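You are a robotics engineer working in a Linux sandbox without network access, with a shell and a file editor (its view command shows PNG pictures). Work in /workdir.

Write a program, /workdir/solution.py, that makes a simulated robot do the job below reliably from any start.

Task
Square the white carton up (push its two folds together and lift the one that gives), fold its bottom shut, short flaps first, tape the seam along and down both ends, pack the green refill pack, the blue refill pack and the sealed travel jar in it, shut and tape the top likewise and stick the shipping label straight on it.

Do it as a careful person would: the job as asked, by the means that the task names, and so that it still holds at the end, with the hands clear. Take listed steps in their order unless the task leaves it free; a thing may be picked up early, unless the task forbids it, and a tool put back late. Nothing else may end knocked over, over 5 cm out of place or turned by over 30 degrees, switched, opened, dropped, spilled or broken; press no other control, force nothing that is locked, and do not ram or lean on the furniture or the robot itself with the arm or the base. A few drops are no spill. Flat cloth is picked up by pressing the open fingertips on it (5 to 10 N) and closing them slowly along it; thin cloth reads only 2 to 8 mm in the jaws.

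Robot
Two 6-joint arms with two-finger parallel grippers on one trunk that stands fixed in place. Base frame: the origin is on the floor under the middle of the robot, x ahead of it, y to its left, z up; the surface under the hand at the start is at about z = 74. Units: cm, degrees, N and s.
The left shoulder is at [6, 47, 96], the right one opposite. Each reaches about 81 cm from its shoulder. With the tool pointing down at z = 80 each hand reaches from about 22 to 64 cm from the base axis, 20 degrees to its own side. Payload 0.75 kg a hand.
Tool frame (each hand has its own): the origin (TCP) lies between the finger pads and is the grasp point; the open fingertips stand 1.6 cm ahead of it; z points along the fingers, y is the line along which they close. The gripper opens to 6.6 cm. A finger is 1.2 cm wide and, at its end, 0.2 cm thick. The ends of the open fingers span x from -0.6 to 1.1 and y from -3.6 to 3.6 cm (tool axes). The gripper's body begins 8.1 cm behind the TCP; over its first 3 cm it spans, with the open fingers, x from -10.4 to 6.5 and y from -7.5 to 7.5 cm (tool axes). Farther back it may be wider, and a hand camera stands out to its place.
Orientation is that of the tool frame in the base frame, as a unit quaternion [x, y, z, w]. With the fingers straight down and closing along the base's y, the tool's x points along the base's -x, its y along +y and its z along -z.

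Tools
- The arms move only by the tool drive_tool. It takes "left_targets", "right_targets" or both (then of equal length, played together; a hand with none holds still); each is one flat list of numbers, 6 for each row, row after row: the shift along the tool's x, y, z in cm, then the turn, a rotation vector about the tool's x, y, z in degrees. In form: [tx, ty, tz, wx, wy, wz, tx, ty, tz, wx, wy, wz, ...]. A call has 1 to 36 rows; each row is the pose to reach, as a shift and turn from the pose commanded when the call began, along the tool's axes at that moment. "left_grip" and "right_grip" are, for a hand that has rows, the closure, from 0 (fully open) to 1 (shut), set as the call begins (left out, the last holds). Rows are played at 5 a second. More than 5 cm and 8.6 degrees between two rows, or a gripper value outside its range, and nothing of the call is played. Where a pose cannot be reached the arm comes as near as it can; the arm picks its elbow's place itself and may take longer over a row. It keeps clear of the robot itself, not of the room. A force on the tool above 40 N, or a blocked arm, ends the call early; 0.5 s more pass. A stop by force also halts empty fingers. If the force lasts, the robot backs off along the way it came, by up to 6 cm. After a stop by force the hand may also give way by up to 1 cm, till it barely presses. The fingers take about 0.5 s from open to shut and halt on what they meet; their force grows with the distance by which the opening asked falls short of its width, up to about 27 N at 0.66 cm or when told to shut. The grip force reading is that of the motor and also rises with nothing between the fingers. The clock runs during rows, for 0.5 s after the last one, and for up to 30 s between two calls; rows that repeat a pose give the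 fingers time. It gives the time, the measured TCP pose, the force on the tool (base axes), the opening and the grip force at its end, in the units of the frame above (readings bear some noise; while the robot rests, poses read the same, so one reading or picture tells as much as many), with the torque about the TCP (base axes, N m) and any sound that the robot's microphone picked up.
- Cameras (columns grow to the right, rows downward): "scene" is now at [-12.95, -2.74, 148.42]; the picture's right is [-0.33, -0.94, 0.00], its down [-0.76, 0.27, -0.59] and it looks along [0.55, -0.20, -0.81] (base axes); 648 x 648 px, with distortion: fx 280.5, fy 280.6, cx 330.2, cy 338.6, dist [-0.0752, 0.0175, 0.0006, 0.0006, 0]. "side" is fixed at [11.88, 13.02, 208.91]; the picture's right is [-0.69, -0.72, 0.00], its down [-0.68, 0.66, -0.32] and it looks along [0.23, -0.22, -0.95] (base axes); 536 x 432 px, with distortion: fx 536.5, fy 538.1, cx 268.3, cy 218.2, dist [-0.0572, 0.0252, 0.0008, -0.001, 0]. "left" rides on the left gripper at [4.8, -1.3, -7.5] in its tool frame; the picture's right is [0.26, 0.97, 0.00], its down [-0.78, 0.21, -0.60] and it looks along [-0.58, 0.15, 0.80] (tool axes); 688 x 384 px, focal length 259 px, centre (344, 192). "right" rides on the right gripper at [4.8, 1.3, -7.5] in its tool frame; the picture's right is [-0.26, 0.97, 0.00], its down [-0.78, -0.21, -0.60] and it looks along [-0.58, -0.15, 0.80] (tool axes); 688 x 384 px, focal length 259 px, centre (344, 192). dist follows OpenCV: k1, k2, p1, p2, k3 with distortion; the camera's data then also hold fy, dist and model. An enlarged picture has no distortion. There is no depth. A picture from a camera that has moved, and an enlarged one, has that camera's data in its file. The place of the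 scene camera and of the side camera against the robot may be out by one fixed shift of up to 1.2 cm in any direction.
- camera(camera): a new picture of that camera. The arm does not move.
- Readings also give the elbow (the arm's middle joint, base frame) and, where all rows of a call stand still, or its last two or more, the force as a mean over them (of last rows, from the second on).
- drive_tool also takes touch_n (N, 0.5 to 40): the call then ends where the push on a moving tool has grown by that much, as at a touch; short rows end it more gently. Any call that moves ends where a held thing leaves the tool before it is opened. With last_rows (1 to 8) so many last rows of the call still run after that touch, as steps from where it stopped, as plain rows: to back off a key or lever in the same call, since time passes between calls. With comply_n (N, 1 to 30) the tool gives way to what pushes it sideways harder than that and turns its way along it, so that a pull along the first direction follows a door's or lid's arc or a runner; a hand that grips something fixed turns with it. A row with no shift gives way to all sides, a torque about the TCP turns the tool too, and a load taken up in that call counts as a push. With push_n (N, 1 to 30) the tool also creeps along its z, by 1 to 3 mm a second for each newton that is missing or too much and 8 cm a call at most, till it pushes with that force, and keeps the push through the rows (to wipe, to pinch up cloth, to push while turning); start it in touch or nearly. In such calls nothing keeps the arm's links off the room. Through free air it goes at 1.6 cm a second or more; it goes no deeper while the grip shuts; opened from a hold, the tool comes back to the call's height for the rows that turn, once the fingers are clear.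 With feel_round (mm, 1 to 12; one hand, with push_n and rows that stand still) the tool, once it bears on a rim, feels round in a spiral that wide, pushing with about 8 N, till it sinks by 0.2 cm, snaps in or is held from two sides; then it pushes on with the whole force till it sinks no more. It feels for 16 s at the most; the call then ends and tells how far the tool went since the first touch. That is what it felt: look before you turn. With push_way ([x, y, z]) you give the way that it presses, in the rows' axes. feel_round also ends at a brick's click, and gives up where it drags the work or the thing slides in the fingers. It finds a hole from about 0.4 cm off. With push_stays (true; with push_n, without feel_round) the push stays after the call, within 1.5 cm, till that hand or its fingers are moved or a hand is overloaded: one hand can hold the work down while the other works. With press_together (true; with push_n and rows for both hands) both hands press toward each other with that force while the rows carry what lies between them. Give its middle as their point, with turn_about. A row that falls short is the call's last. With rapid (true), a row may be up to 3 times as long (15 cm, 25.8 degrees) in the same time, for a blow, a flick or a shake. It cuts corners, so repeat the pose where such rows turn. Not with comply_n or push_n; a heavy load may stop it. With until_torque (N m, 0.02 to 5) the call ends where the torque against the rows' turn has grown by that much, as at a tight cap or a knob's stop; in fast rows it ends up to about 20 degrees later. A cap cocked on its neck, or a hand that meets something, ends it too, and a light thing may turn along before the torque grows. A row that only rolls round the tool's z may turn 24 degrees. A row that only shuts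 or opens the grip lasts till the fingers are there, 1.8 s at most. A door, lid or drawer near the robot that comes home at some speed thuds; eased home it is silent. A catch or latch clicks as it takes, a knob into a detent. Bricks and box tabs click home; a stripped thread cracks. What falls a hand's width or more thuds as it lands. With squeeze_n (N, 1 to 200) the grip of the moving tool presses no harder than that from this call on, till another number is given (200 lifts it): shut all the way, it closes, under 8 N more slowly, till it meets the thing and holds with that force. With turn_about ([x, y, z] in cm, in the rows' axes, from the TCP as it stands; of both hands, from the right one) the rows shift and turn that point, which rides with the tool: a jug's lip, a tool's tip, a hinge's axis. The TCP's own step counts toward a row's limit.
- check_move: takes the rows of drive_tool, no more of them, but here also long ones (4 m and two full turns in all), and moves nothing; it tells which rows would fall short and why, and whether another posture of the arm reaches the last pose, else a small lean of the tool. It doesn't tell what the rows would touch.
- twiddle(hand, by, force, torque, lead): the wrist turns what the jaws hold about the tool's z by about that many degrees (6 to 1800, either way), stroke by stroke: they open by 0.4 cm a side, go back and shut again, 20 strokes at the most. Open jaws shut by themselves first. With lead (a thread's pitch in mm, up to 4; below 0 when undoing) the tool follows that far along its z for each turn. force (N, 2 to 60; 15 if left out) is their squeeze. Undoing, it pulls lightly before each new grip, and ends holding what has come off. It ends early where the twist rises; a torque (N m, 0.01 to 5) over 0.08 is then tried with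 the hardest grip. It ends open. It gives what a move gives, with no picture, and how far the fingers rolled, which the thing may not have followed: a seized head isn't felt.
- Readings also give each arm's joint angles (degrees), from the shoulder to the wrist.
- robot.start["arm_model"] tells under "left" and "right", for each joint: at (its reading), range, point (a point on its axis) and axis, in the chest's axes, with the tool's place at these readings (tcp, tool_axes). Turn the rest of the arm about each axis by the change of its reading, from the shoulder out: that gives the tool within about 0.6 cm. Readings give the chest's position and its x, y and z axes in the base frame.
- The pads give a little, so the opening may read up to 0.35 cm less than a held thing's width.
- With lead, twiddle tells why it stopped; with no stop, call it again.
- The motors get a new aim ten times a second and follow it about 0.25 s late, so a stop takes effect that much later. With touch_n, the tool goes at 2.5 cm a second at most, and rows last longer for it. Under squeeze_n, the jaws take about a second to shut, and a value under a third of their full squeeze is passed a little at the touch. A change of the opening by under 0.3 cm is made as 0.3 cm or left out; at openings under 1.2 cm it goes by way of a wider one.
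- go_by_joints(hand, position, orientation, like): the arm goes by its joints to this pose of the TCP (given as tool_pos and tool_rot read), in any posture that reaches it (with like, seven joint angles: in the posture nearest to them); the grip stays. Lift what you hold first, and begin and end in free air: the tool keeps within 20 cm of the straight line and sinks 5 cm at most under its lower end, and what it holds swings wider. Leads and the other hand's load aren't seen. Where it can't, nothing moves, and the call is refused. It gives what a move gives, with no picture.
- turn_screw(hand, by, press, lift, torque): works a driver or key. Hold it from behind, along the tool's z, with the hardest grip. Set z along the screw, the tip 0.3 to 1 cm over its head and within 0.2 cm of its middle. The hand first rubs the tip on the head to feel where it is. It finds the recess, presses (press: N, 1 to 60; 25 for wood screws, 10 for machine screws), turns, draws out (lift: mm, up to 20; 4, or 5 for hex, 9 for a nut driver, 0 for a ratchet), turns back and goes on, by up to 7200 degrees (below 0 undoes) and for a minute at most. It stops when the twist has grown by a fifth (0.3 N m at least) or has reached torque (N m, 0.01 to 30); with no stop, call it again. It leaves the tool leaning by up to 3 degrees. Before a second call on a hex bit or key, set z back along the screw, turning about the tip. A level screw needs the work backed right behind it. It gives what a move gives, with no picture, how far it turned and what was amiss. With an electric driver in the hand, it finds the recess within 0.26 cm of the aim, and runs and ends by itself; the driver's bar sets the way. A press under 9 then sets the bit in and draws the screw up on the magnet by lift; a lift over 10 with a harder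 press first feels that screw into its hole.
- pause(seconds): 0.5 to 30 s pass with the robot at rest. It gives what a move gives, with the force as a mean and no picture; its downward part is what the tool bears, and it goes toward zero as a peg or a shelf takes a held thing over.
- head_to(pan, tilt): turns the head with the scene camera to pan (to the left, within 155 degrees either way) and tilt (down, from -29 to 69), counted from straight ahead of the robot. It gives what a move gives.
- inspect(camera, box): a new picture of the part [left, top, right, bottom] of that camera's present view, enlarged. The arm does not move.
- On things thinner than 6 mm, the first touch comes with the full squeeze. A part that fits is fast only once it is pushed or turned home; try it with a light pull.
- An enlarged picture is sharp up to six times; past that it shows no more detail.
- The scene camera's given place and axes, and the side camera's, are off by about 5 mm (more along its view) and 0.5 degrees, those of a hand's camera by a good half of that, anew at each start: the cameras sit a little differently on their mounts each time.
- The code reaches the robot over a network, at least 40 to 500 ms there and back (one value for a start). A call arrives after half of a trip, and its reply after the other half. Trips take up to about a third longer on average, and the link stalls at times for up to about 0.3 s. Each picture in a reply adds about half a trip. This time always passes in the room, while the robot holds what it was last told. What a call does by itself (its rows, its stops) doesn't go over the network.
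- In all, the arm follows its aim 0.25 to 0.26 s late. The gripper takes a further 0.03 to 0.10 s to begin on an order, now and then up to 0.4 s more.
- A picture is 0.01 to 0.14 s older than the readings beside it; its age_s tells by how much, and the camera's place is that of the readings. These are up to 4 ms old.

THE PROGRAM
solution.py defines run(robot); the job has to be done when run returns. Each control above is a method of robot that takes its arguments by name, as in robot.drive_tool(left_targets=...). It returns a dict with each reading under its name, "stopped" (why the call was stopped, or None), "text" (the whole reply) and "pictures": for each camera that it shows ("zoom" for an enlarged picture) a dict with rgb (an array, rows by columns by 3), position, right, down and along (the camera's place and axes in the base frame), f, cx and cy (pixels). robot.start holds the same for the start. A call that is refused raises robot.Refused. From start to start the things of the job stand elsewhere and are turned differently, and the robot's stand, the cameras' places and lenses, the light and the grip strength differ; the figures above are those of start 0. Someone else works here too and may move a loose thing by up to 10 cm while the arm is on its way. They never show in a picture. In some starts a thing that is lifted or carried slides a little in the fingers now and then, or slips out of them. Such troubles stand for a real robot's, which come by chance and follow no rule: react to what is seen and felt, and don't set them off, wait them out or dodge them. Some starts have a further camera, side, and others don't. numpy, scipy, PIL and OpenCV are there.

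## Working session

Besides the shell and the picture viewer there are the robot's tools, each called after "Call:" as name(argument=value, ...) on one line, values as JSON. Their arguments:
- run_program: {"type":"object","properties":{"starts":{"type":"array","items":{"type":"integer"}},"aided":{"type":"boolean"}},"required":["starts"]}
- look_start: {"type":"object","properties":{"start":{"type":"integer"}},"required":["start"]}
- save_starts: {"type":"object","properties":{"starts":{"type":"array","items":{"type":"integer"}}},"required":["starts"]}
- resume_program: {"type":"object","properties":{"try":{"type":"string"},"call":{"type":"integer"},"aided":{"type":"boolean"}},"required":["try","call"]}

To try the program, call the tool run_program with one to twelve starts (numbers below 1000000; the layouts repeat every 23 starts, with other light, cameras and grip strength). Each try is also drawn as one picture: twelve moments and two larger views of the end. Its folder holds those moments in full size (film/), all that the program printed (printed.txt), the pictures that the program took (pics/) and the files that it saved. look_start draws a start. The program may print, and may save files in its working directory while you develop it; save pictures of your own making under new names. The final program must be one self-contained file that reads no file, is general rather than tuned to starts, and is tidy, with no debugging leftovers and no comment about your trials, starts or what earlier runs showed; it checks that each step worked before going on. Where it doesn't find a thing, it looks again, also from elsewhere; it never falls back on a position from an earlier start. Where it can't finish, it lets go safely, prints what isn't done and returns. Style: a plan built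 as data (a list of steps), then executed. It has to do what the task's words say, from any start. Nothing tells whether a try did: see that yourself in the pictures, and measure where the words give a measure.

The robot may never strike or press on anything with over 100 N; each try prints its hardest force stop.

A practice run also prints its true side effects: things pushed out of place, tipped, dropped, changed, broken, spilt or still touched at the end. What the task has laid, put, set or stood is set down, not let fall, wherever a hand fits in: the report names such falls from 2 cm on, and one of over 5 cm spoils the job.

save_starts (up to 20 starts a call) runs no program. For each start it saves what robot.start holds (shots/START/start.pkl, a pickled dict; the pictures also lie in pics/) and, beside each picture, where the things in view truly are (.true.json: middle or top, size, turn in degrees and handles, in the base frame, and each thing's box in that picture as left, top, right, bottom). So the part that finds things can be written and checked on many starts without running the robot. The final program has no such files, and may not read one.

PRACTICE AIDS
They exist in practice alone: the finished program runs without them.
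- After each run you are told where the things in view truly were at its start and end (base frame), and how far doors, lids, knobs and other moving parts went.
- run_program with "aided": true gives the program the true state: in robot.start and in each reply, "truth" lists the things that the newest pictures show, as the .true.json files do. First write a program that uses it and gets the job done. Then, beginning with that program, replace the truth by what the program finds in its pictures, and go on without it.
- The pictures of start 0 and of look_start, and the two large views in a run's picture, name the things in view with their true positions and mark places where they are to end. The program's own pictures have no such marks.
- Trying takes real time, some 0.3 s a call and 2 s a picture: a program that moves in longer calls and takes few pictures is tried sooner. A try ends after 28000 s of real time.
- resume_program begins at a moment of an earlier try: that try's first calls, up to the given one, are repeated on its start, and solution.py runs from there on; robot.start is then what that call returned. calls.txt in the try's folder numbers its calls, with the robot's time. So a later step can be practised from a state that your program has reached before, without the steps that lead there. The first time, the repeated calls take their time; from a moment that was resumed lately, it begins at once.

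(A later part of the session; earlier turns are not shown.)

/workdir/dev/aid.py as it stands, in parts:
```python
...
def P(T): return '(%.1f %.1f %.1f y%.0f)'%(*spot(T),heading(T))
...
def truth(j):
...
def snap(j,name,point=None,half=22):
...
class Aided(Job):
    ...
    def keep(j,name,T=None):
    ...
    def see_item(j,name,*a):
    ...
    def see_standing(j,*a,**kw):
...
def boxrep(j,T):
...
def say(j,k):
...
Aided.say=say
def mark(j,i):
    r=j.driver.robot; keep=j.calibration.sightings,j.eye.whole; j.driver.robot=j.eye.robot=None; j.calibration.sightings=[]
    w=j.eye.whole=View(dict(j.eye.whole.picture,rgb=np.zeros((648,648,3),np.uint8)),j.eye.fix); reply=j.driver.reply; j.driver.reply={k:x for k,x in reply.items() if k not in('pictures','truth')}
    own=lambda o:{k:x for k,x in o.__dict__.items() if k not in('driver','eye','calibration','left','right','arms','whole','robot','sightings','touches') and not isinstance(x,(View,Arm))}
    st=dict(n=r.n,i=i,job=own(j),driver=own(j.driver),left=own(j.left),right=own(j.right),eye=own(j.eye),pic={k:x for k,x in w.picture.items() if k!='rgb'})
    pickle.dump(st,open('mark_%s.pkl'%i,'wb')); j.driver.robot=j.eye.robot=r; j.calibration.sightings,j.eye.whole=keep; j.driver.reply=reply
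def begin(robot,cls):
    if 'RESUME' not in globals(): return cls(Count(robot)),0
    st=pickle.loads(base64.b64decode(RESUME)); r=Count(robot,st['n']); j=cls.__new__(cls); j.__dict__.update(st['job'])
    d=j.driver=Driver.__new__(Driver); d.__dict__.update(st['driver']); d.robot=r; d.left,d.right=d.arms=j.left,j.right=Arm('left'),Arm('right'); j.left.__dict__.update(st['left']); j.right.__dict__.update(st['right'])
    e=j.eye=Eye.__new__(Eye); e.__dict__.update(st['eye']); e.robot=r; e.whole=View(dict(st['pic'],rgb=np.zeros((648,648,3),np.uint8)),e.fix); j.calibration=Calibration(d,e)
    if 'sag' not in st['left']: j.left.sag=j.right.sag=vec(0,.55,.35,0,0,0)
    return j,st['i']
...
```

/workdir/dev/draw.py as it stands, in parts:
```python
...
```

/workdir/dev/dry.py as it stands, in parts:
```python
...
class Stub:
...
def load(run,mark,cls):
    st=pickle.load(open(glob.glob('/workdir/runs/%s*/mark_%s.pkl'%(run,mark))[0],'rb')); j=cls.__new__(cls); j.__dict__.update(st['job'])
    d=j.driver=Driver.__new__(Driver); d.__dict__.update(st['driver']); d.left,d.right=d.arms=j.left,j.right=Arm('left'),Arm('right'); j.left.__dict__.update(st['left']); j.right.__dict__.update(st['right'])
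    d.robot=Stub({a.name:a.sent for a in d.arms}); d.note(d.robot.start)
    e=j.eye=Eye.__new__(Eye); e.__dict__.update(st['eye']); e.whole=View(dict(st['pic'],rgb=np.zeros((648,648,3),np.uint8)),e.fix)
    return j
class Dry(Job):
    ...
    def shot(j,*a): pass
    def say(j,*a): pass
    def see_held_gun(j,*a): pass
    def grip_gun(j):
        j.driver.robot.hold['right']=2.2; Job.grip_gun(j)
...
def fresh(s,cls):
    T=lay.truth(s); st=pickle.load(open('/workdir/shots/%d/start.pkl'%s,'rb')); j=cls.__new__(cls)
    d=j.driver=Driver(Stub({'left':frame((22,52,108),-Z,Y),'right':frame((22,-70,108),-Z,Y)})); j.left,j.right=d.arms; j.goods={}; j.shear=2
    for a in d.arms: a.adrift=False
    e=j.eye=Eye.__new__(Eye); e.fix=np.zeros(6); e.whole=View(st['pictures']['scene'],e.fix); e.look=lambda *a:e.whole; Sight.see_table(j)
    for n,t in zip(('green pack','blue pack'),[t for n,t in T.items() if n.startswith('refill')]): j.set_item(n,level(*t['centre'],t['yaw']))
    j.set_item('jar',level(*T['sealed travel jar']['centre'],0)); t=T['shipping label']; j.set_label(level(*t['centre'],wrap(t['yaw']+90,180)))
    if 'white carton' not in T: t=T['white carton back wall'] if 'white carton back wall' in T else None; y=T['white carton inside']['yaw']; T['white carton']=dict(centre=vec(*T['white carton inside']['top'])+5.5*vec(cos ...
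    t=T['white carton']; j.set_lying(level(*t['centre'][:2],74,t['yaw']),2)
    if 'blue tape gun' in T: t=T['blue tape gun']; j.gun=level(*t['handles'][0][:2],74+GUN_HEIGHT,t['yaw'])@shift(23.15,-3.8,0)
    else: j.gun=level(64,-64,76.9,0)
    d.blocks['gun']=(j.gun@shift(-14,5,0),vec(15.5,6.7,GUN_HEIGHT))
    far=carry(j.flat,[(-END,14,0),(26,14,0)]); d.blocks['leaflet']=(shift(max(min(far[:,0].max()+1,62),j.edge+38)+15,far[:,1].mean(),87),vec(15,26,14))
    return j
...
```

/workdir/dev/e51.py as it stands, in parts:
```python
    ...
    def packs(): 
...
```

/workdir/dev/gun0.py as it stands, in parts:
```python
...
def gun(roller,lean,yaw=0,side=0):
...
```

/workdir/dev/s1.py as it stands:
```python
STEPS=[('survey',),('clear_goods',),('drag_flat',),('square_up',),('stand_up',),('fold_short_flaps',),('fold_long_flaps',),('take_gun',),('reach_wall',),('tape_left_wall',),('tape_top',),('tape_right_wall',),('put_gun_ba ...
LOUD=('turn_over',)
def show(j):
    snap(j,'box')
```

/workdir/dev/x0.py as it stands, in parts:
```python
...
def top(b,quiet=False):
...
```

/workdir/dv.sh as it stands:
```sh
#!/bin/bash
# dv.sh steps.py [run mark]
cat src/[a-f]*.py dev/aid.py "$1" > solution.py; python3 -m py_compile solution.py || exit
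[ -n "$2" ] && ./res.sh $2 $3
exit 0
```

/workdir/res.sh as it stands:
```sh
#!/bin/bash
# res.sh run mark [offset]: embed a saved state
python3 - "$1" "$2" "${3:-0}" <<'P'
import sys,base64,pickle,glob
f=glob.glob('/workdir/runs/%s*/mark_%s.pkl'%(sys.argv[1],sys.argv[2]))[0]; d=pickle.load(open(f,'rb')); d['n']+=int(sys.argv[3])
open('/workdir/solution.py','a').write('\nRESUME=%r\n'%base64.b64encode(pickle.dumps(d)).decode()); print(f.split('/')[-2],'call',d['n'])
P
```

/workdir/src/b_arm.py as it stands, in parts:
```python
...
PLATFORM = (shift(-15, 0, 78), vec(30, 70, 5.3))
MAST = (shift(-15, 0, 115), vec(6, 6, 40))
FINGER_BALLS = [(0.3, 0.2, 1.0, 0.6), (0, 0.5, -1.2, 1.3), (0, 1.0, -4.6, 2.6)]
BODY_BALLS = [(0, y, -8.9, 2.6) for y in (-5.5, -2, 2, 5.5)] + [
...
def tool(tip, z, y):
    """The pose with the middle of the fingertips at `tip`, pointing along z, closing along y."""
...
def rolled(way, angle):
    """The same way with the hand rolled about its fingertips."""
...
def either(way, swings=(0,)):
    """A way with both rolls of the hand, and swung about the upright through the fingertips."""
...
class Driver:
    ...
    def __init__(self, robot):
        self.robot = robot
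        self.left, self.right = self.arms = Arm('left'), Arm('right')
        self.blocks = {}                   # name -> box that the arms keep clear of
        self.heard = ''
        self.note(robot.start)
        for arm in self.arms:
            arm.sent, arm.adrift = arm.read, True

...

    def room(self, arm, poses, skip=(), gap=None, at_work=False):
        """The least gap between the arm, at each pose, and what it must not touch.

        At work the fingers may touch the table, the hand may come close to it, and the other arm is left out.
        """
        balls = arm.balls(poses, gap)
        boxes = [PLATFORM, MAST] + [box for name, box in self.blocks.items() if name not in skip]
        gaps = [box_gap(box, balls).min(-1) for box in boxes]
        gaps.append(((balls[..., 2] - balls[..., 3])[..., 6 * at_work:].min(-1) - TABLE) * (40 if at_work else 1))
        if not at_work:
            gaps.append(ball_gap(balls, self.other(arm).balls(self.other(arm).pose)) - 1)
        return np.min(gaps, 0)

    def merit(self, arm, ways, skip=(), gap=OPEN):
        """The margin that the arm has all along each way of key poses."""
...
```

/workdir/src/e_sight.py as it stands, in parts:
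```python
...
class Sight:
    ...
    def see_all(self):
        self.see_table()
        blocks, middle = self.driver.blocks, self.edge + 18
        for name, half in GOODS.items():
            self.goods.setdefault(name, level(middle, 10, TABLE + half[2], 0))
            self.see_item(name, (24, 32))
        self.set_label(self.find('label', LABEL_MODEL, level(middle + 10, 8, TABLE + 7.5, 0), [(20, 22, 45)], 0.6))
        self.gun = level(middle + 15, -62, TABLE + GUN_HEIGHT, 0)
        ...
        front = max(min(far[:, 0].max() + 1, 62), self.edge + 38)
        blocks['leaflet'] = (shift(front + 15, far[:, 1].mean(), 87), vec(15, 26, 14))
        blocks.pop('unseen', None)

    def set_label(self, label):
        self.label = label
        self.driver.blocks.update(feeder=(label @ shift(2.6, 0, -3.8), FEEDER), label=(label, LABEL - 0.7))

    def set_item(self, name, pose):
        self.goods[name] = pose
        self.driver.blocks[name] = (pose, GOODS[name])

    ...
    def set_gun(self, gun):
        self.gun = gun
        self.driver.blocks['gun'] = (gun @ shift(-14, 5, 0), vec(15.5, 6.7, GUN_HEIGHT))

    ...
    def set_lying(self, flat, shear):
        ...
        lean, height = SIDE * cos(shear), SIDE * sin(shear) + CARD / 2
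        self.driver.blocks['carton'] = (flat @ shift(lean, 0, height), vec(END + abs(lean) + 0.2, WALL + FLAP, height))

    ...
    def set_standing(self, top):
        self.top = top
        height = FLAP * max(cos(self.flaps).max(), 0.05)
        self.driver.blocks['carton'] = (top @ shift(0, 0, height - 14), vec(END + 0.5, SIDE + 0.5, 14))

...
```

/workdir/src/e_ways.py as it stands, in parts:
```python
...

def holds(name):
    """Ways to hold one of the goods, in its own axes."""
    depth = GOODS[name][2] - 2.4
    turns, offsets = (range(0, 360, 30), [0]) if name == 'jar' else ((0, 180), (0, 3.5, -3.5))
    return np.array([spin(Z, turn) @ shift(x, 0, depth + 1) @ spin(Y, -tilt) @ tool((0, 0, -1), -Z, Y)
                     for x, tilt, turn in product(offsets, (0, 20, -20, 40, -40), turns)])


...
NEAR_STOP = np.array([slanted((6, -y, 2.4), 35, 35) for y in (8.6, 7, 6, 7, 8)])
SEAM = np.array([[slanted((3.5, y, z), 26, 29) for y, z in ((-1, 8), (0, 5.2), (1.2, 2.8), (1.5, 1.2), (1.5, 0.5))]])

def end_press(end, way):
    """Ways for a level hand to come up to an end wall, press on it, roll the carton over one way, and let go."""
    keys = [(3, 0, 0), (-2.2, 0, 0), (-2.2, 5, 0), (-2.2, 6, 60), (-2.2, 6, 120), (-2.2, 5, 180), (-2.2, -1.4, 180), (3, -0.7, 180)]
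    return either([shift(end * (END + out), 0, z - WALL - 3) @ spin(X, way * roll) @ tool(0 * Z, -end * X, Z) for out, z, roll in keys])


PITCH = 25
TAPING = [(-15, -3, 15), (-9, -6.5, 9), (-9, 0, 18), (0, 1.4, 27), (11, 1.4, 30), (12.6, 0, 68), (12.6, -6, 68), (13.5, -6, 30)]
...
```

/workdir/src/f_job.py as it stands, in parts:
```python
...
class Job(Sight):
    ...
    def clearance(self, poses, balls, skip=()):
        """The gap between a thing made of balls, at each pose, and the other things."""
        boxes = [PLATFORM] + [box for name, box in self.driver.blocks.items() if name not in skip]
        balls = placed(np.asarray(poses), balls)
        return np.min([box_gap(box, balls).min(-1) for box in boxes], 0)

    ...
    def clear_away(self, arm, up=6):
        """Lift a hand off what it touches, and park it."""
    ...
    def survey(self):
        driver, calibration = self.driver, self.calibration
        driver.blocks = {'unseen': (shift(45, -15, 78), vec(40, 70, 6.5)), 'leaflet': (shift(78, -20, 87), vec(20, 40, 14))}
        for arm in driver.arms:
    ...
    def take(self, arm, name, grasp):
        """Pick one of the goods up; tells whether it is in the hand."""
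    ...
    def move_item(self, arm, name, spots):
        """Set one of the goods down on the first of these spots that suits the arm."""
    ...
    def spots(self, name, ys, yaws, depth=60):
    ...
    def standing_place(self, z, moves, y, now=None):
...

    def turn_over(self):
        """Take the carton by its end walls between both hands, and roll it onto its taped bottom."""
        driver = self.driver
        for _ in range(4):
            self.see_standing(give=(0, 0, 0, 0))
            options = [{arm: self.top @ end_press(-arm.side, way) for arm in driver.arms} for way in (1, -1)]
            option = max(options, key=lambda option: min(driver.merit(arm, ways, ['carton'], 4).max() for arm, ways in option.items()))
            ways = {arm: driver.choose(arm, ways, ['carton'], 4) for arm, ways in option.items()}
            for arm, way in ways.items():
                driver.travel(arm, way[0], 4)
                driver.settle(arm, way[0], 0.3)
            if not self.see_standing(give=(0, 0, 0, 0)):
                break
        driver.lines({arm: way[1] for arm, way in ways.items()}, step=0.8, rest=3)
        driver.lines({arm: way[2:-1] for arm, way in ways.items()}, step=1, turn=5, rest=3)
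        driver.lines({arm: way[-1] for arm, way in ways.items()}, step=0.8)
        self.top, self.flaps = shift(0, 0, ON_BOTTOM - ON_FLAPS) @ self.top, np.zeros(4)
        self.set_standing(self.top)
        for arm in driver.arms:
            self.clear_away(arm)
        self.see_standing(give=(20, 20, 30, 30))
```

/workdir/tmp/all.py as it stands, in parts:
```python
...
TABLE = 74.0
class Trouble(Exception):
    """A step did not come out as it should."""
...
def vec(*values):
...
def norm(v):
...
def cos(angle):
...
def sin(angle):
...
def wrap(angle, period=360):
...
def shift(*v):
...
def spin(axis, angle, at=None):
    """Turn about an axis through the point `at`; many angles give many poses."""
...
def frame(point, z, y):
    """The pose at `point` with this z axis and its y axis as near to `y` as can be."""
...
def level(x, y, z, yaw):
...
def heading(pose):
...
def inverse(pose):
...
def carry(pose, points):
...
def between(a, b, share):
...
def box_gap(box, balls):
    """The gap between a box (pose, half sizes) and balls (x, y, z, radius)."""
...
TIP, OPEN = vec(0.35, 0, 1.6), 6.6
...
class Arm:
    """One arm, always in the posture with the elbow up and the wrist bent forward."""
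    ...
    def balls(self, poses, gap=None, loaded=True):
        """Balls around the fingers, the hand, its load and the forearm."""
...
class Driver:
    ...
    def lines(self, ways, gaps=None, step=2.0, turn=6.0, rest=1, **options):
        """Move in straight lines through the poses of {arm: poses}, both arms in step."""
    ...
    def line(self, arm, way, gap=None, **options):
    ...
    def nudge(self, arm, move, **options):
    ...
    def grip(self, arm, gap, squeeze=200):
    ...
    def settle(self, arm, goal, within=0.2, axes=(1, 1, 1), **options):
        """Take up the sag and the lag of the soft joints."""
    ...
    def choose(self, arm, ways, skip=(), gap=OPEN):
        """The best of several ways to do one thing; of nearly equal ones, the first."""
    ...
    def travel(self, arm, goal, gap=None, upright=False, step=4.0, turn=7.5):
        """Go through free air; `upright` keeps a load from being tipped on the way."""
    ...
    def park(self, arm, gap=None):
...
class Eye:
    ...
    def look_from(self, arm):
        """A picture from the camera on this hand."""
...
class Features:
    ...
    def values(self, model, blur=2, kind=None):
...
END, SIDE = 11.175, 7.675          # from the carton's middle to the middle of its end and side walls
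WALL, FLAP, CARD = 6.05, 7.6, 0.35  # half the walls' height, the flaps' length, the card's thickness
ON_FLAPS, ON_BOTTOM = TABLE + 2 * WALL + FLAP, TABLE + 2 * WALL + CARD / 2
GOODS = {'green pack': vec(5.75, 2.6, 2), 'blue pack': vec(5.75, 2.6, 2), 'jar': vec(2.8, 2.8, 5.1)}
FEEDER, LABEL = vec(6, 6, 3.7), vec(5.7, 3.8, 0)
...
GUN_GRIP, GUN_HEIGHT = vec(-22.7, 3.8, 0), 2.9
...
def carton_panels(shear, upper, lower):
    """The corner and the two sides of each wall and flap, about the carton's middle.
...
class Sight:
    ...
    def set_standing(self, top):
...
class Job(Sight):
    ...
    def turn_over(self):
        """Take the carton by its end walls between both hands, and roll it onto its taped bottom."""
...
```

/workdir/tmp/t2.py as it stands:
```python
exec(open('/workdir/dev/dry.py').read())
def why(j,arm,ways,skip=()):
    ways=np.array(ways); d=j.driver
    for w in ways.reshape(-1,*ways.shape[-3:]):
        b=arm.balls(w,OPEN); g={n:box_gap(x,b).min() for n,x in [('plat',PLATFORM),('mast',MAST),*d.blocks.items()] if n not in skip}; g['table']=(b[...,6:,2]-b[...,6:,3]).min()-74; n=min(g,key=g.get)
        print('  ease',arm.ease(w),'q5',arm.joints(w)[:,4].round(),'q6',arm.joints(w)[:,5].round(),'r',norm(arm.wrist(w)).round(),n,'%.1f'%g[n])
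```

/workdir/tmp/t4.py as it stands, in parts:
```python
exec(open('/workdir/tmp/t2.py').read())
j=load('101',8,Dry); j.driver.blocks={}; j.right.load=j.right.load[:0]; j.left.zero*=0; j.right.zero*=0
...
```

```bash
cd /workdir; python3 - <<'EOF'
import re
p='src/b_arm.py'; s=open(p).read()
s=s.replace("""MAST = (shift(-15, 0, 115), vec(6, 6, 40))
""","""BODY = [PLATFORM, (shift(-15, 0, 115), vec(6, 6, 40))] + [(shift(6, y, 88), vec(6.5, 6.5, 10)) for y in (-47, 47)]
""")
s=s.replace("""        boxes = [PLATFORM, MAST] + [box for name, box in self.blocks.items() if name not in skip]
        gaps = [box_gap(box, balls).min(-1) for box in boxes]
""","""        gaps = [box_gap(box, balls).min(-1) - 1.5 for box in BODY]
        gaps += [box_gap(box, balls).min(-1) for name, box in self.blocks.items() if name not in skip]
""")
open(p,'w').write(s)
p='src/e_ways.py'; s=open(p).read()
s=s.replace("""    return either([shift(end * (END + out), 0, z - WALL - 3) @ spin(X, way * roll) @ tool(0 * Z, -end * X, Z) for out, z, roll in keys])
""","""    way = [shift(end * (END + out), 0, z - WALL - 3) @ spin(X, way * roll) @ tool(0 * Z, -end * X, Z) for out, z, roll in keys]
    return np.array([rolled(way, roll + slant) for slant in (0, 20, -20, 35, -35) for roll in (0, 180)])
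""").replace("(1.5, 0.5))]])\n\ndef","(1.5, 0.5))]])\n\n\ndef")
open(p,'w').write(s)
p='tmp/t2.py'; s=open(p).read()
s=s.replace("[('plat',PLATFORM),('mast',MAST),*d.blocks.items()]","[*[('body%d'%k,(x[0],x[1]+1.5)) for k,x in enumerate(BODY)],*d.blocks.items()]")
open(p,'w').write(s)
EOF
grep -n MAST src/*.py dev/aid.py dev/dry.py; cat > tmp/t3.py <<'EOF'
exec(open('/workdir/tmp/t2.py').read())
j=load('116',13,Dry)
for way in (1,-1):
  for arm in j.driver.arms:
    print(way,arm.name,j.driver.merit(arm,j.top@end_press(-arm.side,way),['carton'],4))
j.turn_over()
EOF
python3 tmp/t3.py; ./dv.sh dev/s1.py 116 13
```

```text
1 left [  0.2 -20.    0.2 -20.    0.2 -20.    0.2 -20.    0.3 -20. ]
1 right [-20.    0.2 -20.    0.1 -20.    0.3 -20.    0.  -20.    0.4]
-1 left [-20.    0.1 -20.    0.2 -20.    0.2 -20.    0.2 -20.    0.2]
-1 right [  0.1 -20.    0.4 -20.    0.1 -20.    0.5 -20.    0.1 -20. ]
116_start12 call 331
```

```bash
cd /workdir; python3 - <<'EOF'
p='src/b_arm.py'; s=open(p).read()
s=s.replace("""for name, box in self.blocks.items() if name not in skip]
        gaps.append""","""for box in self.boxes(skip)]
        gaps.append""")
s=s.replace("""        gaps += [box_gap(box, balls).min(-1) for box in self.boxes(skip)]""","""        gaps += [box_gap(box, balls).min(-1) for box in self.boxes(skip)]""")
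s=s.replace("""    def room(self,""","""    def boxes(self, skip):
        return [box for name, boxes in self.blocks.items() if name not in skip for box in boxes]

    def room(self,""")
s=s.replace("# name -> box that the arms keep clear of","# name -> boxes that the arms keep clear of")
open(p,'w').write(s)
p='src/e_sight.py'; s=open(p).read()
s=s.replace("blocks['leaflet'] = (shift(front + 15, far[:, 1].mean(), 87), vec(15, 26, 14))","blocks['leaflet'] = [(shift(front + 15, far[:, 1].mean(), 87), vec(15, 26, 14))]")
s=s.replace("self.driver.blocks.update(feeder=(label @ shift(2.6, 0, -3.8), FEEDER), label=(label, LABEL - 0.7))","self.driver.blocks.update(feeder=[(label @ shift(2.6, 0, -3.8), FEEDER)], label=[(label, LABEL - 0.7)])")
s=s.replace("self.driver.blocks[name] = (pose, GOODS[name])","self.driver.blocks[name] = [(pose, GOODS[name])]")
s=s.replace("self.driver.blocks['gun'] = (gun @ shift(-14, 5, 0), vec(15.5, 6.7, GUN_HEIGHT))","""self.driver.blocks['gun'] = [(gun @ shift(-8, 5, 0), vec(9.6, 6.7, GUN_HEIGHT)),
                                     (gun @ shift(-23.5, 3.8, 0), vec(6, 1.8, 1.8))]""")
s=s.replace("self.driver.blocks['carton'] = (flat @ shift(lean, 0, height), vec(END + abs(lean) + 0.2, WALL + FLAP, height))","self.driver.blocks['carton'] = [(flat @ shift(lean, 0, height), vec(END + abs(lean) + 0.2, WALL + FLAP, height))]")
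s=s.replace("self.driver.blocks['carton'] = (top @ shift(0, 0, height - 14), vec(END + 0.5, SIDE + 0.5, 14))","self.driver.blocks['carton'] = [(top @ shift(0, 0, height - 14), vec(END + 0.5, SIDE + 0.5, 14))]")
open(p,'w').write(s)
p='src/f_job.py'; s=open(p).read()
s=s.replace("        boxes = [PLATFORM] + [box for name, box in self.driver.blocks.items() if name not in skip]\n","")
s=s.replace("return np.min([box_gap(box, balls).min(-1) for box in boxes], 0)","return np.min([box_gap(box, balls).min(-1) for box in [PLATFORM, *self.driver.boxes(skip)]], 0)")
s=s.replace("driver.blocks = {'unseen': (shift(45, -15, 78), vec(40, 70, 6.5)), 'leaflet': (shift(78, -20, 87), vec(20, 40, 14))}","driver.blocks = {'unseen': [(shift(45, -15, 78), vec(40, 70, 6.5)), (shift(78, -20, 87), vec(20, 40, 14))]}")
open(p,'w').write(s)
p='dev/aid.py'; s=open(p).read()
s=s.replace("    if 'sag' not in st['left']","    d.blocks={n:b if isinstance(b,list) else [b] for n,b in d.blocks.items()}\n    if 'gun' in d.blocks: j.set_gun(j.gun)\n    if 'sag' not in st['left']")
open(p,'w').write(s)
p='dev/dry.py'; s=open(p).read()
s=s.replace("    d.robot=Stub(","    d.blocks={n:b if isinstance(b,list) else [b] for n,b in d.blocks.items()}\n    if 'gun' in d.blocks: j.set_gun(j.gun)\n    d.robot=Stub(")
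s=s.replace("d.blocks['gun']=(j.gun@shift(-14,5,0),vec(15.5,6.7,GUN_HEIGHT))","j.set_gun(j.gun)")
s=s.replace("d.blocks['leaflet']=(shift(max(min(far[:,0].max()+1,62),j.edge+38)+15,far[:,1].mean(),87),vec(15,26,14))","d.blocks['leaflet']=[(shift(max(min(far[:,0].max()+1,62),j.edge+38)+15,far[:,1].mean(),87),vec(15,26,14))]")
open(p,'w').write(s)
p='tmp/t2.py'; s=open(p).read()
s=s.replace("*d.blocks.items()]","*[(n+'.'*k,x) for n,xs in d.blocks.items() if n not in skip for k,x in enumerate(xs)]]")
open(p,'w').write(s)
EOF
grep -n "blocks" src/*.py | cut -c1-150; python3 tmp/t3.py; ./dv.sh dev/s1.py 116 13
```

```text
src/b_arm.py:133:        self.blocks = {}                   # name -> boxes that the arms keep clear of
src/b_arm.py:207:        return [box for name, boxes in self.blocks.items() if name not in skip for box in boxes]
src/e_sight.py:51:        blocks, middle = self.driver.blocks, self.edge + 18
src/e_sight.py:62:        blocks['leaflet'] = [(shift(front + 15, far[:, 1].mean(), 87), vec(15, 26, 14))]
src/e_sight.py:63:        blocks.pop('unseen', None)
src/e_sight.py:67:        self.driver.blocks.update(feeder=[(label @ shift(2.6, 0, -3.8), FEEDER)], label=[(label, LABEL - 0.7)])
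src/e_sight.py:71:        self.driver.blocks[name] = [(pose, GOODS[name])]
src/e_sight.py:90:        self.driver.blocks['gun'] = [(gun @ shift(-8, 5, 0), vec(9.6, 6.7, GUN_HEIGHT)),
src/e_sight.py:152:        self.driver.blocks['carton'] = [(flat @ shift(lean, 0, height), vec(END + abs(lean) + 0.2, WALL + FLAP, height))]
src/e_sight.py:175:        self.driver.blocks['carton'] = [(top @ shift(0, 0, height - 14), vec(END + 0.5, SIDE + 0.5, 14))]
src/f_job.py:61:        driver.blocks = {'unseen': [(shift(45, -15, 78), vec(40, 70, 6.5)), (shift(78, -20, 87), vec(20, 40, 14))]}
src/f_job.py:104:            del driver.blocks[name]
src/f_job.py:265:        del driver.blocks['carton']
src/f_job.py:383:        del driver.blocks['gun']
1 left [  0.2 -20.    0.2 -20.    0.2 -20.    0.2 -20.    0.3 -20. ]
1 right [-20.    0.2 -20.    2.1 -20.    0.5 -20.    2.4 -20.    1.6]
-1 left [-20.    0.1 -20.    0.2 -20.    0.2 -20.    0.2 -20.    0.2]
-1 right [  0.1 -20.    1.7 -20.    0.5 -20.    2.4 -20.    1.6 -20. ]
116_start12 call 331
```

Call:
resume_program(try="runs/116_start12", call=331, aided=true)

```text
start 12: the program ran to its end; ended at 728 s after 20 calls; force stops 0; side effects: none; picture: runs/119_start12/film.png
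truly, at the start (base frame, cm): white carton middle [40.0, -12.5, 74.2], turned -90.0 degrees; refill pack middle [26.2, 9.2, 76.0], turned 78.0 degrees; white carton inside top [34.5, -12.5, 81.8], turned -90.0 degrees; refill pack middle [37.0, 10.0, 76.0], turned -93.0 degrees; sealed travel jar middle [27.2, 27.3, 79.1], turned 106.0 degrees; shipping label middle [50.0, 14.0, 81.5], turned -90.0 degrees; white carton left bottom flap middle [30.5, -9.0, 74.8], turned to 0.0 degrees (shut 90.0, open 0.0); white carton left wall middle [40.0, -9.0, 74.8], turned to 2.0 degrees (shut 90.0, open 0.0); white carton front bottom flap middle [30.1, -12.5, 74.2], turned to 0.0 degrees (shut 90.0, open 0.0); white carton left top flap middle [49.5, -9.0, 74.8], turned to 0.0 degrees (shut 90.0, open 0.0); white carton front top flap middle [49.9, -12.5, 74.2], turned to 0.0 degrees (shut 90.0, open 0.0); white carton back bottom flap middle [30.1, -27.5, 75.1], turned to 0.0 degrees (shut 90.0, open 0.0); white carton back wall middle [40.0, -27.5, 75.1], turned to 178.0 degrees (shut 90.0, open 0.0); white carton back top flap middle [49.9, -27.5, 75.1], turned to 0.0 degrees (shut 90.0, open 0.0); label feeder middle [52.6, 14.0, 77.7], turned -90.0 degrees
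truly, at the end (base frame, cm): white carton middle [39.1, -13.3, 80.2], turned -96.0 degrees; refill pack middle [60.8, 37.8, 76.0], turned 0.0 degrees; white carton inside top [31.5, -12.4, 74.8], turned -96.0 degrees; refill pack middle [43.3, 37.7, 76.0], turned -179.0 degrees; sealed travel jar middle [27.2, 27.3, 79.1], turned 106.0 degrees; shipping label middle [50.0, 14.0, 81.5], turned -90.0 degrees; blue tape gun middle [40.8, -53.1, 76.9], turned 12.0 degrees
truly, parts that move: white carton left bottom flap turns from 90 (shut) to 0 (open) degrees: 0 at the start, 0 to 107.6 on the way, 106.2 at the end; white carton left wall turns from 90 (shut) to 0 (open) degrees: 2 at the start, 2 to 89.8 on the way, 89.8 at the end; white carton front bottom flap turns from 90 (shut) to 0 (open) degrees: 0 at the start, 0 to 91.4 on the way, 91.3 at the end; white carton left top flap turns from 90 (shut) to 0 (open) degrees: 0 at the start, 0 to 1 on the way, 1 at the end; white carton front top flap turns from 90 (shut) to 0 (open) degrees: 0 at the start, -0.4 to 1.8 on the way, -0.4 at the end; white carton back bottom flap turns from 90 (shut) to 0 (open) degrees: 0 at the start, 0 to 91.4 on the way, 91.3 at the end; white carton back wall turns from 90 (shut) to 0 (open) degrees: 178 at the start, 90.2 to 178 on the way, 90.2 at the end; white carton back top flap turns from 90 (shut) to 0 (open) degrees: 0 at the start, -0.3 to 1.4 on the way, 1.3 at the end
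   v33 top (30.5 -12.6 93.7 y-95) sh 90 [98. 98. 88. 92.] q 0.46 
     [335] l tip [-14.3  -0.1  -9.1] err [-0.1 -0.1 -0. ] F [-3.7 -3.8  4.6] w 4.0 
     [336] r tip [14.3  0.1 -8.9] err [0.1 0.1 0.1] F [ 0.9 -3.4  5.6] w 4.0 
   v34 top (30.6 -12.6 93.7 y-95) sh 90 [98. 98. 88. 92.] q 0.50 true (30.9 -12.5 y-95) z 93.6 tilt 0 sh 90 bbf=91 fbf=91 lbf=107 rbf=107
     [340] l tip [-11.9   3.7  -9. ] err [-2.8  3.6  0. ] F [-26.5  -7.5  10. ] w 4.0 r tip [10.9  2.1 -9.1] err [ 1.9  2.  -0.1] F [24.5 -4.   5.3] w 4.0 
     [342] l tip [-12.2   4.2 -10.4] err [-3.3  4.1  0.1] F [-28.1  -9.6  13.4] w 4.0 r tip [ 10.5   1.8 -10.4] err [1.6 1.7 0.1] F [20.9 -4.   5.8] w 4.0 
     [343] l tip [-13.9  -0.6 -10.9] err [ 0.3 -0.5 -1.1] F [ 6.7  4.3 -9.8] w 4.0 r tip [ 14.1   0.2 -10. ] err [-0.1  0.2 -0.3] F [ -2.    2.7 -11. ] w 4.0 
     [344] l tip [-14.1  -0.2   2.8] err [ 0.1 -0.1 -0.8] F [ 4.9  5.1 -8.3] w 4.0 
     [345] l tip [-63.5 -14.3  20.3] err [0.1 0.1 0.2] F [-0.7  5.1  2.5] w 4.0 
     [346] r tip [14.2  0.3  3.5] err [ 0.   0.3 -0.2] F [-0.1  4.6 -8.1] w 4.0 
     [347] r tip [57.9 -3.8 19.7] err [-0.   0.1 -0.4] F [-0.8 -0.1 -6. ] w 4.0 
   v35 top (31.3 -12.4 86.3 y-96) sh 90 [ 6.  0. -1.  0.] q 0.58 
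#14 turn_over done: call 350 t=724 cpu 4 margin 2.4
#15 show done: call 351 t=724 cpu 0 margin 2.4
```

```bash
cd /workdir; cat > tmp/t3.py <<'EOF'
exec(open('/workdir/tmp/t2.py').read())
arm=Arm('left')
def gaps(pose,flare,gap=5.2):
    b=arm.balls(pose,gap)[:-5]; P_=carton_panels(np.array(90.),np.array([0,0,0,-flare]),np.full(4,90)); out=[]
    for k in (6,7,9,10):
        c,a,e=P_[k]; c=c-WALL*Z; box=(frame(c+a/2+e/2,np.cross(a,e),e),vec(norm(a)/2,norm(e)/2,.17)); out.append(box_gap(box,b).min())
    return np.array(out)
for tilt in 5,10,15,20,25:
    for w in 0,.5,1,1.5,2,2.5,3,3.5:
        print(tilt,w,*['%s'%np.min([gaps(tool((0,w,z+up),(0,sin(tilt),-cos(tilt)),-X),fl) for up in (0,3,6,9)],0) for z,fl in((-9.7,30),(-9.7,42),(-8.7,42))]) if abs(w-tilt/6)<1.1 else 0
EOF
python3 tmp/t3.py
```

```text
5 0 [ 0.4  0.4  1.9 -0.4] [0.4 0.4 1.9 0.4] [0.4 0.4 2.9 1. ]
5 0.5 [ 0.9  0.9  1.9 -0.9] [ 0.9  0.9  1.9 -0. ] [0.9 0.9 2.9 0.6]
5 1 [ 1.4  1.4  1.9 -1.3] [ 1.4  1.4  1.9 -0.4] [1.4 1.4 2.9 0.3]
5 1.5 [ 1.9  1.9  2.  -1.7] [ 1.9  1.9  2.  -0.8] [ 1.9  1.9  3.  -0.1]
10 1 [0.6 0.6 2.5 0.1] [0.6 0.6 2.5 1. ] [0.6 0.6 3.5 1.6]
10 1.5 [ 1.1  1.1  2.5 -0.3] [1.1 1.1 2.5 0.6] [1.1 1.1 3.5 1.3]
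10 2 [ 1.6  1.6  2.5 -0.8] [1.6 1.6 2.5 0.2] [1.6 1.6 3.5 0.9]
10 2.5 [ 2.1  2.1  2.5 -1.2] [ 2.1  2.1  2.5 -0.1] [2.1 2.1 3.1 0.5]
15 1.5 [0.4 0.4 3.1 1.1] [0.4 0.4 3.1 1.9] [0.4 0.4 4.1 2.6]
15 2 [0.9 0.9 3.  0.6] [0.9 0.9 3.  1.5] [0.9 0.9 4.  2.2]
15 2.5 [1.4 1.4 2.9 0.2] [1.4 1.4 2.9 1.2] [1.4 1.4 3.7 1.8]
15 3 [ 1.9  1.9  2.9 -0.2] [1.9 1.9 2.9 0.8] [1.9 1.9 3.2 1.5]
15 3.5 [ 2.4  2.4  2.7 -0.7] [2.4 2.4 2.7 0.4] [2.4 2.4 2.7 1.1]
20 2.5 [0.8 0.3 3.5 1.6] [0.8 0.3 3.5 2.4] [0.8 0.7 4.2 3.1]
20 3 [1.3 0.6 3.4 1.2] [1.3 0.6 3.4 2.1] [1.3 1.2 3.7 2.7]
20 3.5 [1.8 1.  3.2 0.7] [1.8 1.  3.2 1.7] [1.8 1.7 3.2 2.4]
25 3.5 [ 1.2 -0.7  3.6  2.1] [ 1.2 -0.7  3.6  2.9] [1.2 0.1 3.6 3.6]
```

```bash
cd /workdir; python3 - <<'EOF'
p='src/e_ways.py'; s=open(p).read()
s=s.replace('''def holds(name):
    """Ways to hold one of the goods, in its own axes."""
    depth = GOODS[name][2] - 2.4
    turns, offsets = (range(0, 360, 30), [0]) if name == 'jar' else ((0, 180), (0, 3.5, -3.5))
    return np.array([spin(Z, turn) @ shift(x, 0, depth + 1) @ spin(Y, -tilt) @ tool((0, 0, -1), -Z, Y)
                     for x, tilt, turn in product(offsets, (0, 20, -20, 40, -40), turns)])
''','''def holds(name, offsets=(0, 3.5, -3.5), tilts=(0, 20, -20, 40, -40)):
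    """Ways to hold one of the goods, in its own axes."""
    depth = GOODS[name][2] - 2.3
    turns, offsets = (range(0, 360, 30), [0]) if name == 'jar' else ((0, 180), offsets)
    return np.array([spin(Z, turn) @ shift(x, 0, depth + 1) @ spin(Y, -tilt) @ tool((0, 0, -1), -Z, Y)
                     for x, tilt, turn in product(offsets, tilts, turns)])
''')
s=s.replace("keys = [(3, 0, 0), (-2.2, 0, 0), (-2.2, 5, 0), (-2.2, 6, 60), (-2.2, 6, 120), (-2.2, 5, 180), (-2.2, -1.4, 180), (3, -0.7, 180)]",
"keys = [(3, 0, 0), (-1.3, 0, 0), (-1.3, 5, 0), (-1.3, 6, 60), (-1.3, 6, 120), (-1.3, 5, 180), (-1.3, -1.6, 180), (3, -0.7, 180)]")
s=s.replace('''PITCH = 25''','''NEAR_PINCH = np.array([[tool((-1, -SIDE, z), (sin(20), 0, -cos(20)), -Y) for z in (11, 1.5)]])
FLARE = np.array([[tool((1, y, z), (-sin(35), 0, -cos(35)), Y) for y, z in
                   [(5, 11), (5.5, 5.5)] + [(SIDE + 5.7 * sin(a), 5.7 * cos(a) - a / 70) for a in (10, 30, 50, 65, 78)]]])
FLOOR = TABLE + 2 * CARD + 0.05


def inside(x, y, z, tilt):
    """The hand in the open carton, its big camera over the far flap."""
    return tool((x, y, z), (0, sin(tilt), -cos(tilt)), -X)


def shove(end):
    """The way that moves a pack from the middle of the carton to one end; the hand opens at the last key but one."""
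    return np.array([inside(end * x, y, z, tilt) for x, y, z, tilt in (
        (2.4, 2.4, -6, 15), (-2.3, 1.5, -6, 8), (-2.3, 1.5, -8.8, 8), (2.8, 1.5, -8.8, 8), (0, 2, -6, 10), (0, 2.5, 10, 15))])


PITCH = 25''')
open(p,'w').write(s)
p='src/f_job.py'; s=open(p).read()
a=s.index("    def turn_over(self):")
s=s[:a]+'''    def turn_over(self):
        """Take the carton by its end walls between both hands, and roll it onto its bottom where it can be packed."""
        driver = self.driver
        goal = self.standing_place(ON_BOTTOM, [
            (self.left, [shove(-1)[:3]]), (self.left, [shove(1)[:3]]), (self.left, NEAR_PINCH), (self.right, FLARE[:, [0, -1]]),
            *[(arm, shift(0, 0, ON_FLAPS - ON_BOTTOM) @ end_press(-arm.side, 1)[:, -2:]) for arm in driver.arms]], -3)
        for _ in range(4):
            self.see_standing(give=(0, 0, 0, 0))
            tops = [between(self.top, shift(0, 0, ON_FLAPS - ON_BOTTOM) @ goal, share) for share in (0, 0, 0, 0.3, 0.7, 1, 1, 1)]
            options = [{arm: tops @ end_press(-arm.side, way) for arm in driver.arms} for way in (1, -1)]
            option = max(options, key=lambda option: min(driver.merit(arm, ways, ['carton'], 4).max() for arm, ways in option.items()))
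            ways = {arm: driver.choose(arm, ways, ['carton'], 4) for arm, ways in option.items()}
            for arm, way in ways.items():
                driver.travel(arm, way[0], 4)
                driver.settle(arm, way[0], 0.3)
            if not self.see_standing(give=(0, 0, 0, 0)):
                break
        driver.lines({arm: way[1] for arm, way in ways.items()}, step=0.8, rest=3)
        driver.lines({arm: way[2:-1] for arm, way in ways.items()}, step=1, turn=5, rest=3)
        driver.lines({arm: way[-1] for arm, way in ways.items()}, step=0.8)
        self.flaps = np.zeros(4)
        self.set_standing(goal)
        for arm in driver.arms:
            self.clear_away(arm)
        self.see_standing(give=(20, 20, 30, 30))

    def spread_flap(self):
        """Bend the far flap outward, to make room for the hand's camera."""
        driver, left, right = self.driver, self.left, self.right
        for _ in range(5):
            pinch, flare = self.top @ NEAR_PINCH[0], self.top @ FLARE[0]
            driver.travel(left, pinch[0], 5)
            driver.travel(right, flare[0], 0)
            if self.see_standing(give=(0, 0, 10, 10)):
                continue
            driver.line(left, pinch[1], step=1.5, touch_n=25)
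            driver.grip(left, 0)
            driver.line(right, flare[1:], step=0.8, rest=3)
            driver.line(right, [flare[3], shift(5 * Z) @ flare[2]])
            driver.line(left, [pinch[1], pinch[0]], 5, step=1.2)
            self.flaps[3] = -35
            self.see_standing(give=(0, 0, 20, 35))
            if self.flaps[3] < -30:
                return driver.park(right)
        raise Trouble('the far flap does not stay spread')

    def pack(self, name, end):
        """Set one of the goods down in the carton, at its left (-1) or right (1) end or in its middle (0)."""
        driver, arm = self.driver, self.left
        place = level(2.4 * end, 0.9 if end else 2.5, FLOOR - ON_BOTTOM + GOODS[name][2], 90)
        grasps = holds(name, [1.4], [15])
        for _ in range(5):
            ways = [[shift(z * Z) @ self.goods[name] @ grasp for z in (0, 8)] + [shift(22 * Z) @ self.top @ place @ grasps[0]]
                    for grasp in grasps]
            grasp = inverse(self.goods[name]) @ driver.choose(arm, ways, [name, 'carton'])[0]
            if self.take(arm, name, grasp):
                break
            driver.park(arm)
            self.see_item(name)
        else:
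            raise Trouble(f'the {name} could not be picked up')
        place = place @ grasps[0] @ inverse(grasp) @ inverse(self.hold)
        for _ in range(4):
            driver.travel(arm, shift(21.5 * Z) @ self.top @ place, upright=True, step=3)
            if not self.see_standing(give=(0, 0, 0, 0)):
                break
        goal = self.top @ place
        driver.line(arm, shift(20 * Z) @ goal)
        driver.settle(arm, shift(20 * Z) @ goal)
        for z in 11, 2:
            driver.line(arm, arm.lag @ shift(z * Z) @ goal, step=1.2, touch_n=20)
        driver.settle(arm, shift(2 * Z) @ goal)
        driver.nudge(arm, -2.7 * Z, step=0.5)
        driver.grip(arm, OPEN)
        arm.load = arm.load[:0]
        if end:
            way = self.top @ shove(end)
            driver.line(arm, way[0], step=1.2)
            driver.line(arm, way[1], 0, step=1)
            driver.line(arm, way[2], step=1, touch_n=15)
            driver.line(arm, way[3], step=0.6)
            driver.line(arm, way[3], OPEN, rest=4)
            driver.line(arm, way[4:], step=1.5)
        else:
            driver.nudge(arm, 14 * Z)
        self.peek(name)
'''
open(p,'w').write(s)
p='dev/aid.py'; s=open(p).read()
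s=s.replace("def mark(j,i):","""def items(j,T=None):
    T=truth(j); out=[]
    for t in list(j.packs.values())+[T[n] for n in T if 'jar' in n]:
        c=carry(inverse(j.top),t['centre'])
        if abs(c[0])<16 and abs(c[1])<12: out.append('%s y%.0f t%.0f'%(c,wrap(t['yaw']-heading(j.top),180),t.get('tilt',0)))
    return ' | '.join(sorted(set(out)))+boxrep(j,T)
def peek(j,name):
    j.lastview=j.eye.look_from(j.left); print('   v%d'%j.keep('peek'),name,items(j),[(t['name'],t['centre']) for t in j.driver.robot.fresh if 'carton' not in t['name']][:0])
    for t in j.driver.robot.camera(camera='left')['truth']:
        if 'pack' in t['name'] or 'jar' in t['name']: print('      ',t['name'],carry(inverse(j.top),t['centre']),wrap(t['yaw']-heading(j.top),180))
Aided.peek=peek
def mark(j,i):""")
open(p,'w').write(s)
p='dev/dry.py'; s=open(p).read()
s=s.replace("    def say(j,*a): pass\n","    def say(j,*a): pass\n    def peek(j,*a): pass\n")
open(p,'w').write(s)
EOF
cat > dev/s1.py <<'EOF'
STEPS=[('survey',),('clear_goods',),('drag_flat',),('square_up',),('stand_up',),('fold_short_flaps',),('fold_long_flaps',),('take_gun',),('reach_wall',),('tape_left_wall',),('tape_top',),('tape_right_wall',),('put_gun_back',),('fixjar',),('turn_over',),('spread_flap',),('pack','green pack',-1),('pack','blue pack',1),('pack','jar',0),('show',)]
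LOUD=('turn_over','spread_flap')
def show(j):
    j.driver.park(j.left); snap(j,'box')
def fixjar(j):
    j.move_item(j.left,'jar',j.spots('jar',(29,),(0,))); j.driver.park(j.left)
EOF
cat > tmp/t3.py <<'EOF'
exec(open('/workdir/tmp/t2.py').read())
j=load('116',13,Dry)
j.move_item(j.left,'jar',j.spots('jar',(29,),(0,))); j.driver.park(j.left); print(P(j.goods['jar']))
j.turn_over(); print(P(j.top),j.margin)
why(j,j.left,j.top@NEAR_PINCH,['carton']); why(j,j.right,j.top@FLARE,['carton']); why(j,j.left,[j.top@shove(1)],['carton'])
j.spread_flap()
for a in ('green pack',-1),('blue pack',1),('jar',0): j.pack(*a)
print(j.driver.robot.t)
EOF
python3 tmp/t3.py
```

```text
(30.0 29.0 79.1 y0)
(33.5 -1.0 86.3 y-100) 1.729179341925728
  ease [ 9.7 10.2] q5 [64. 49.] q6 [-136. -131.] r [49. 45.] body0 6.5
  ease [9.8 7.9 8.7 8.9 8.8 8.6 8.3] q5 [47. 39. 43. 43. 43. 42. 41.] q6 [133. 127. 124. 122. 120. 118. 116.] r [48. 46. 48. 49. 49. 49. 49.] leaflet 11.5
  ease [3.3 5.9 5.8 2.1 4.3 1.4] q5 [64. 62. 59. 68. 64. 84.] q6 [-59. -53. -53. -55. -55. -53.] r [56. 53. 53. 57. 55. 58.] label 8.1Traceback (most recent call last):
  File "/workdir/tmp/t3.py", line 7, in <module>
    for a in ('green pack',-1),('blue pack',1),('jar',0): j.pack(*a)
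                                                          ~~~~~~^^^^
  File "/workdir/tmp/all.py", line 1707, in pack
    driver.travel(arm, shift(21.5 * Z) @ self.top @ place, upright=True, step=3)
    ~~~~~~~~~~~~~^^^^^^^^^^^^^^^^^^^^^^^^^^^^^^^^^^^^^^^^^^^^^^^^^^^^^^^^^^^^^^^
  File "/workdir/tmp/all.py", line 410, in travel
    raise Trouble(f'the {arm.name} arm cannot reach far enough')
Trouble: the left arm cannot reach far enough
```

```bash
cd /workdir; python3 - <<'EOF'
p='src/f_job.py'; s=open(p).read()
s=s.replace("""            driver.travel(arm, shift(21.5 * Z) @ self.top @ place, upright=True, step=3)
            if not self.see_standing(give=(0, 0, 0, 0)):
                break
        goal = self.top @ place
        driver.line(arm, shift(20 * Z) @ goal)
        driver.settle(arm, shift(20 * Z) @ goal)
        for z in 11, 2:
            driver.line(arm, arm.lag @ shift(z * Z) @ goal, step=1.2, touch_n=20)
        driver.settle(arm, shift(2 * Z) @ goal)
""","""            driver.travel(arm, self.top @ shift(-2.4 * end, 0, 22) @ place, upright=True, step=3)
            if not self.see_standing(give=(0, 0, 0, 0)):
                break
        for z in 12, 2:
            driver.line(arm, arm.lag @ shift(z * Z) @ self.top @ place, step=1.2, touch_n=20)
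            driver.settle(arm, shift(z * Z) @ self.top @ place, 0.3)
""")
s=s.replace("[shift(22 * Z) @ self.top @ place @ grasps[0]]","[shift(12 * Z) @ self.top @ place @ grasps[0]]")
s=s.replace("(self.left, [shove(-1)[:3]]), (self.left, [shove(1)[:3]]),","(self.left, [shove(-1)]), (self.left, [shove(1)]),")
open(p,'w').write(s)
p='src/e_ways.py'; s=open(p).read()
s=s.replace("(0, 2.5, 10, 15))])","(0, 2.5, 12, 15))])")
open(p,'w').write(s)
EOF
sed -i 's/(29,)/(27.5,)/' dev/s1.py tmp/t3.py; python3 tmp/t3.py;  ./dv.sh dev/s1.py 116 13
```

```text
(60.0 27.5 79.1 y0)
(32.0 2.0 86.3 y-90) 2.5
  ease [6.4 7.5] q5 [59. 43.] q6 [-149. -145.] r [46. 42.] body0 5.0
  ease [8.4 9.6 7.8 6.7 6.  5.7 5.6] q5 [54. 46. 50. 51. 52. 51. 50.] q6 [127. 121. 120. 119. 117. 116. 114.] r [51. 49. 51. 52. 53. 53. 53.] feeder 8.5
  ease [6.  8.1 7.4 5.1 7.2 3.3] q5 [61. 58. 54. 62. 60. 84.] q6 [-71. -64. -65. -66. -66. -63.] r [53. 50. 49. 54. 52. 56.] label 9.4
199.69999999999996
116_start12 call 331
```

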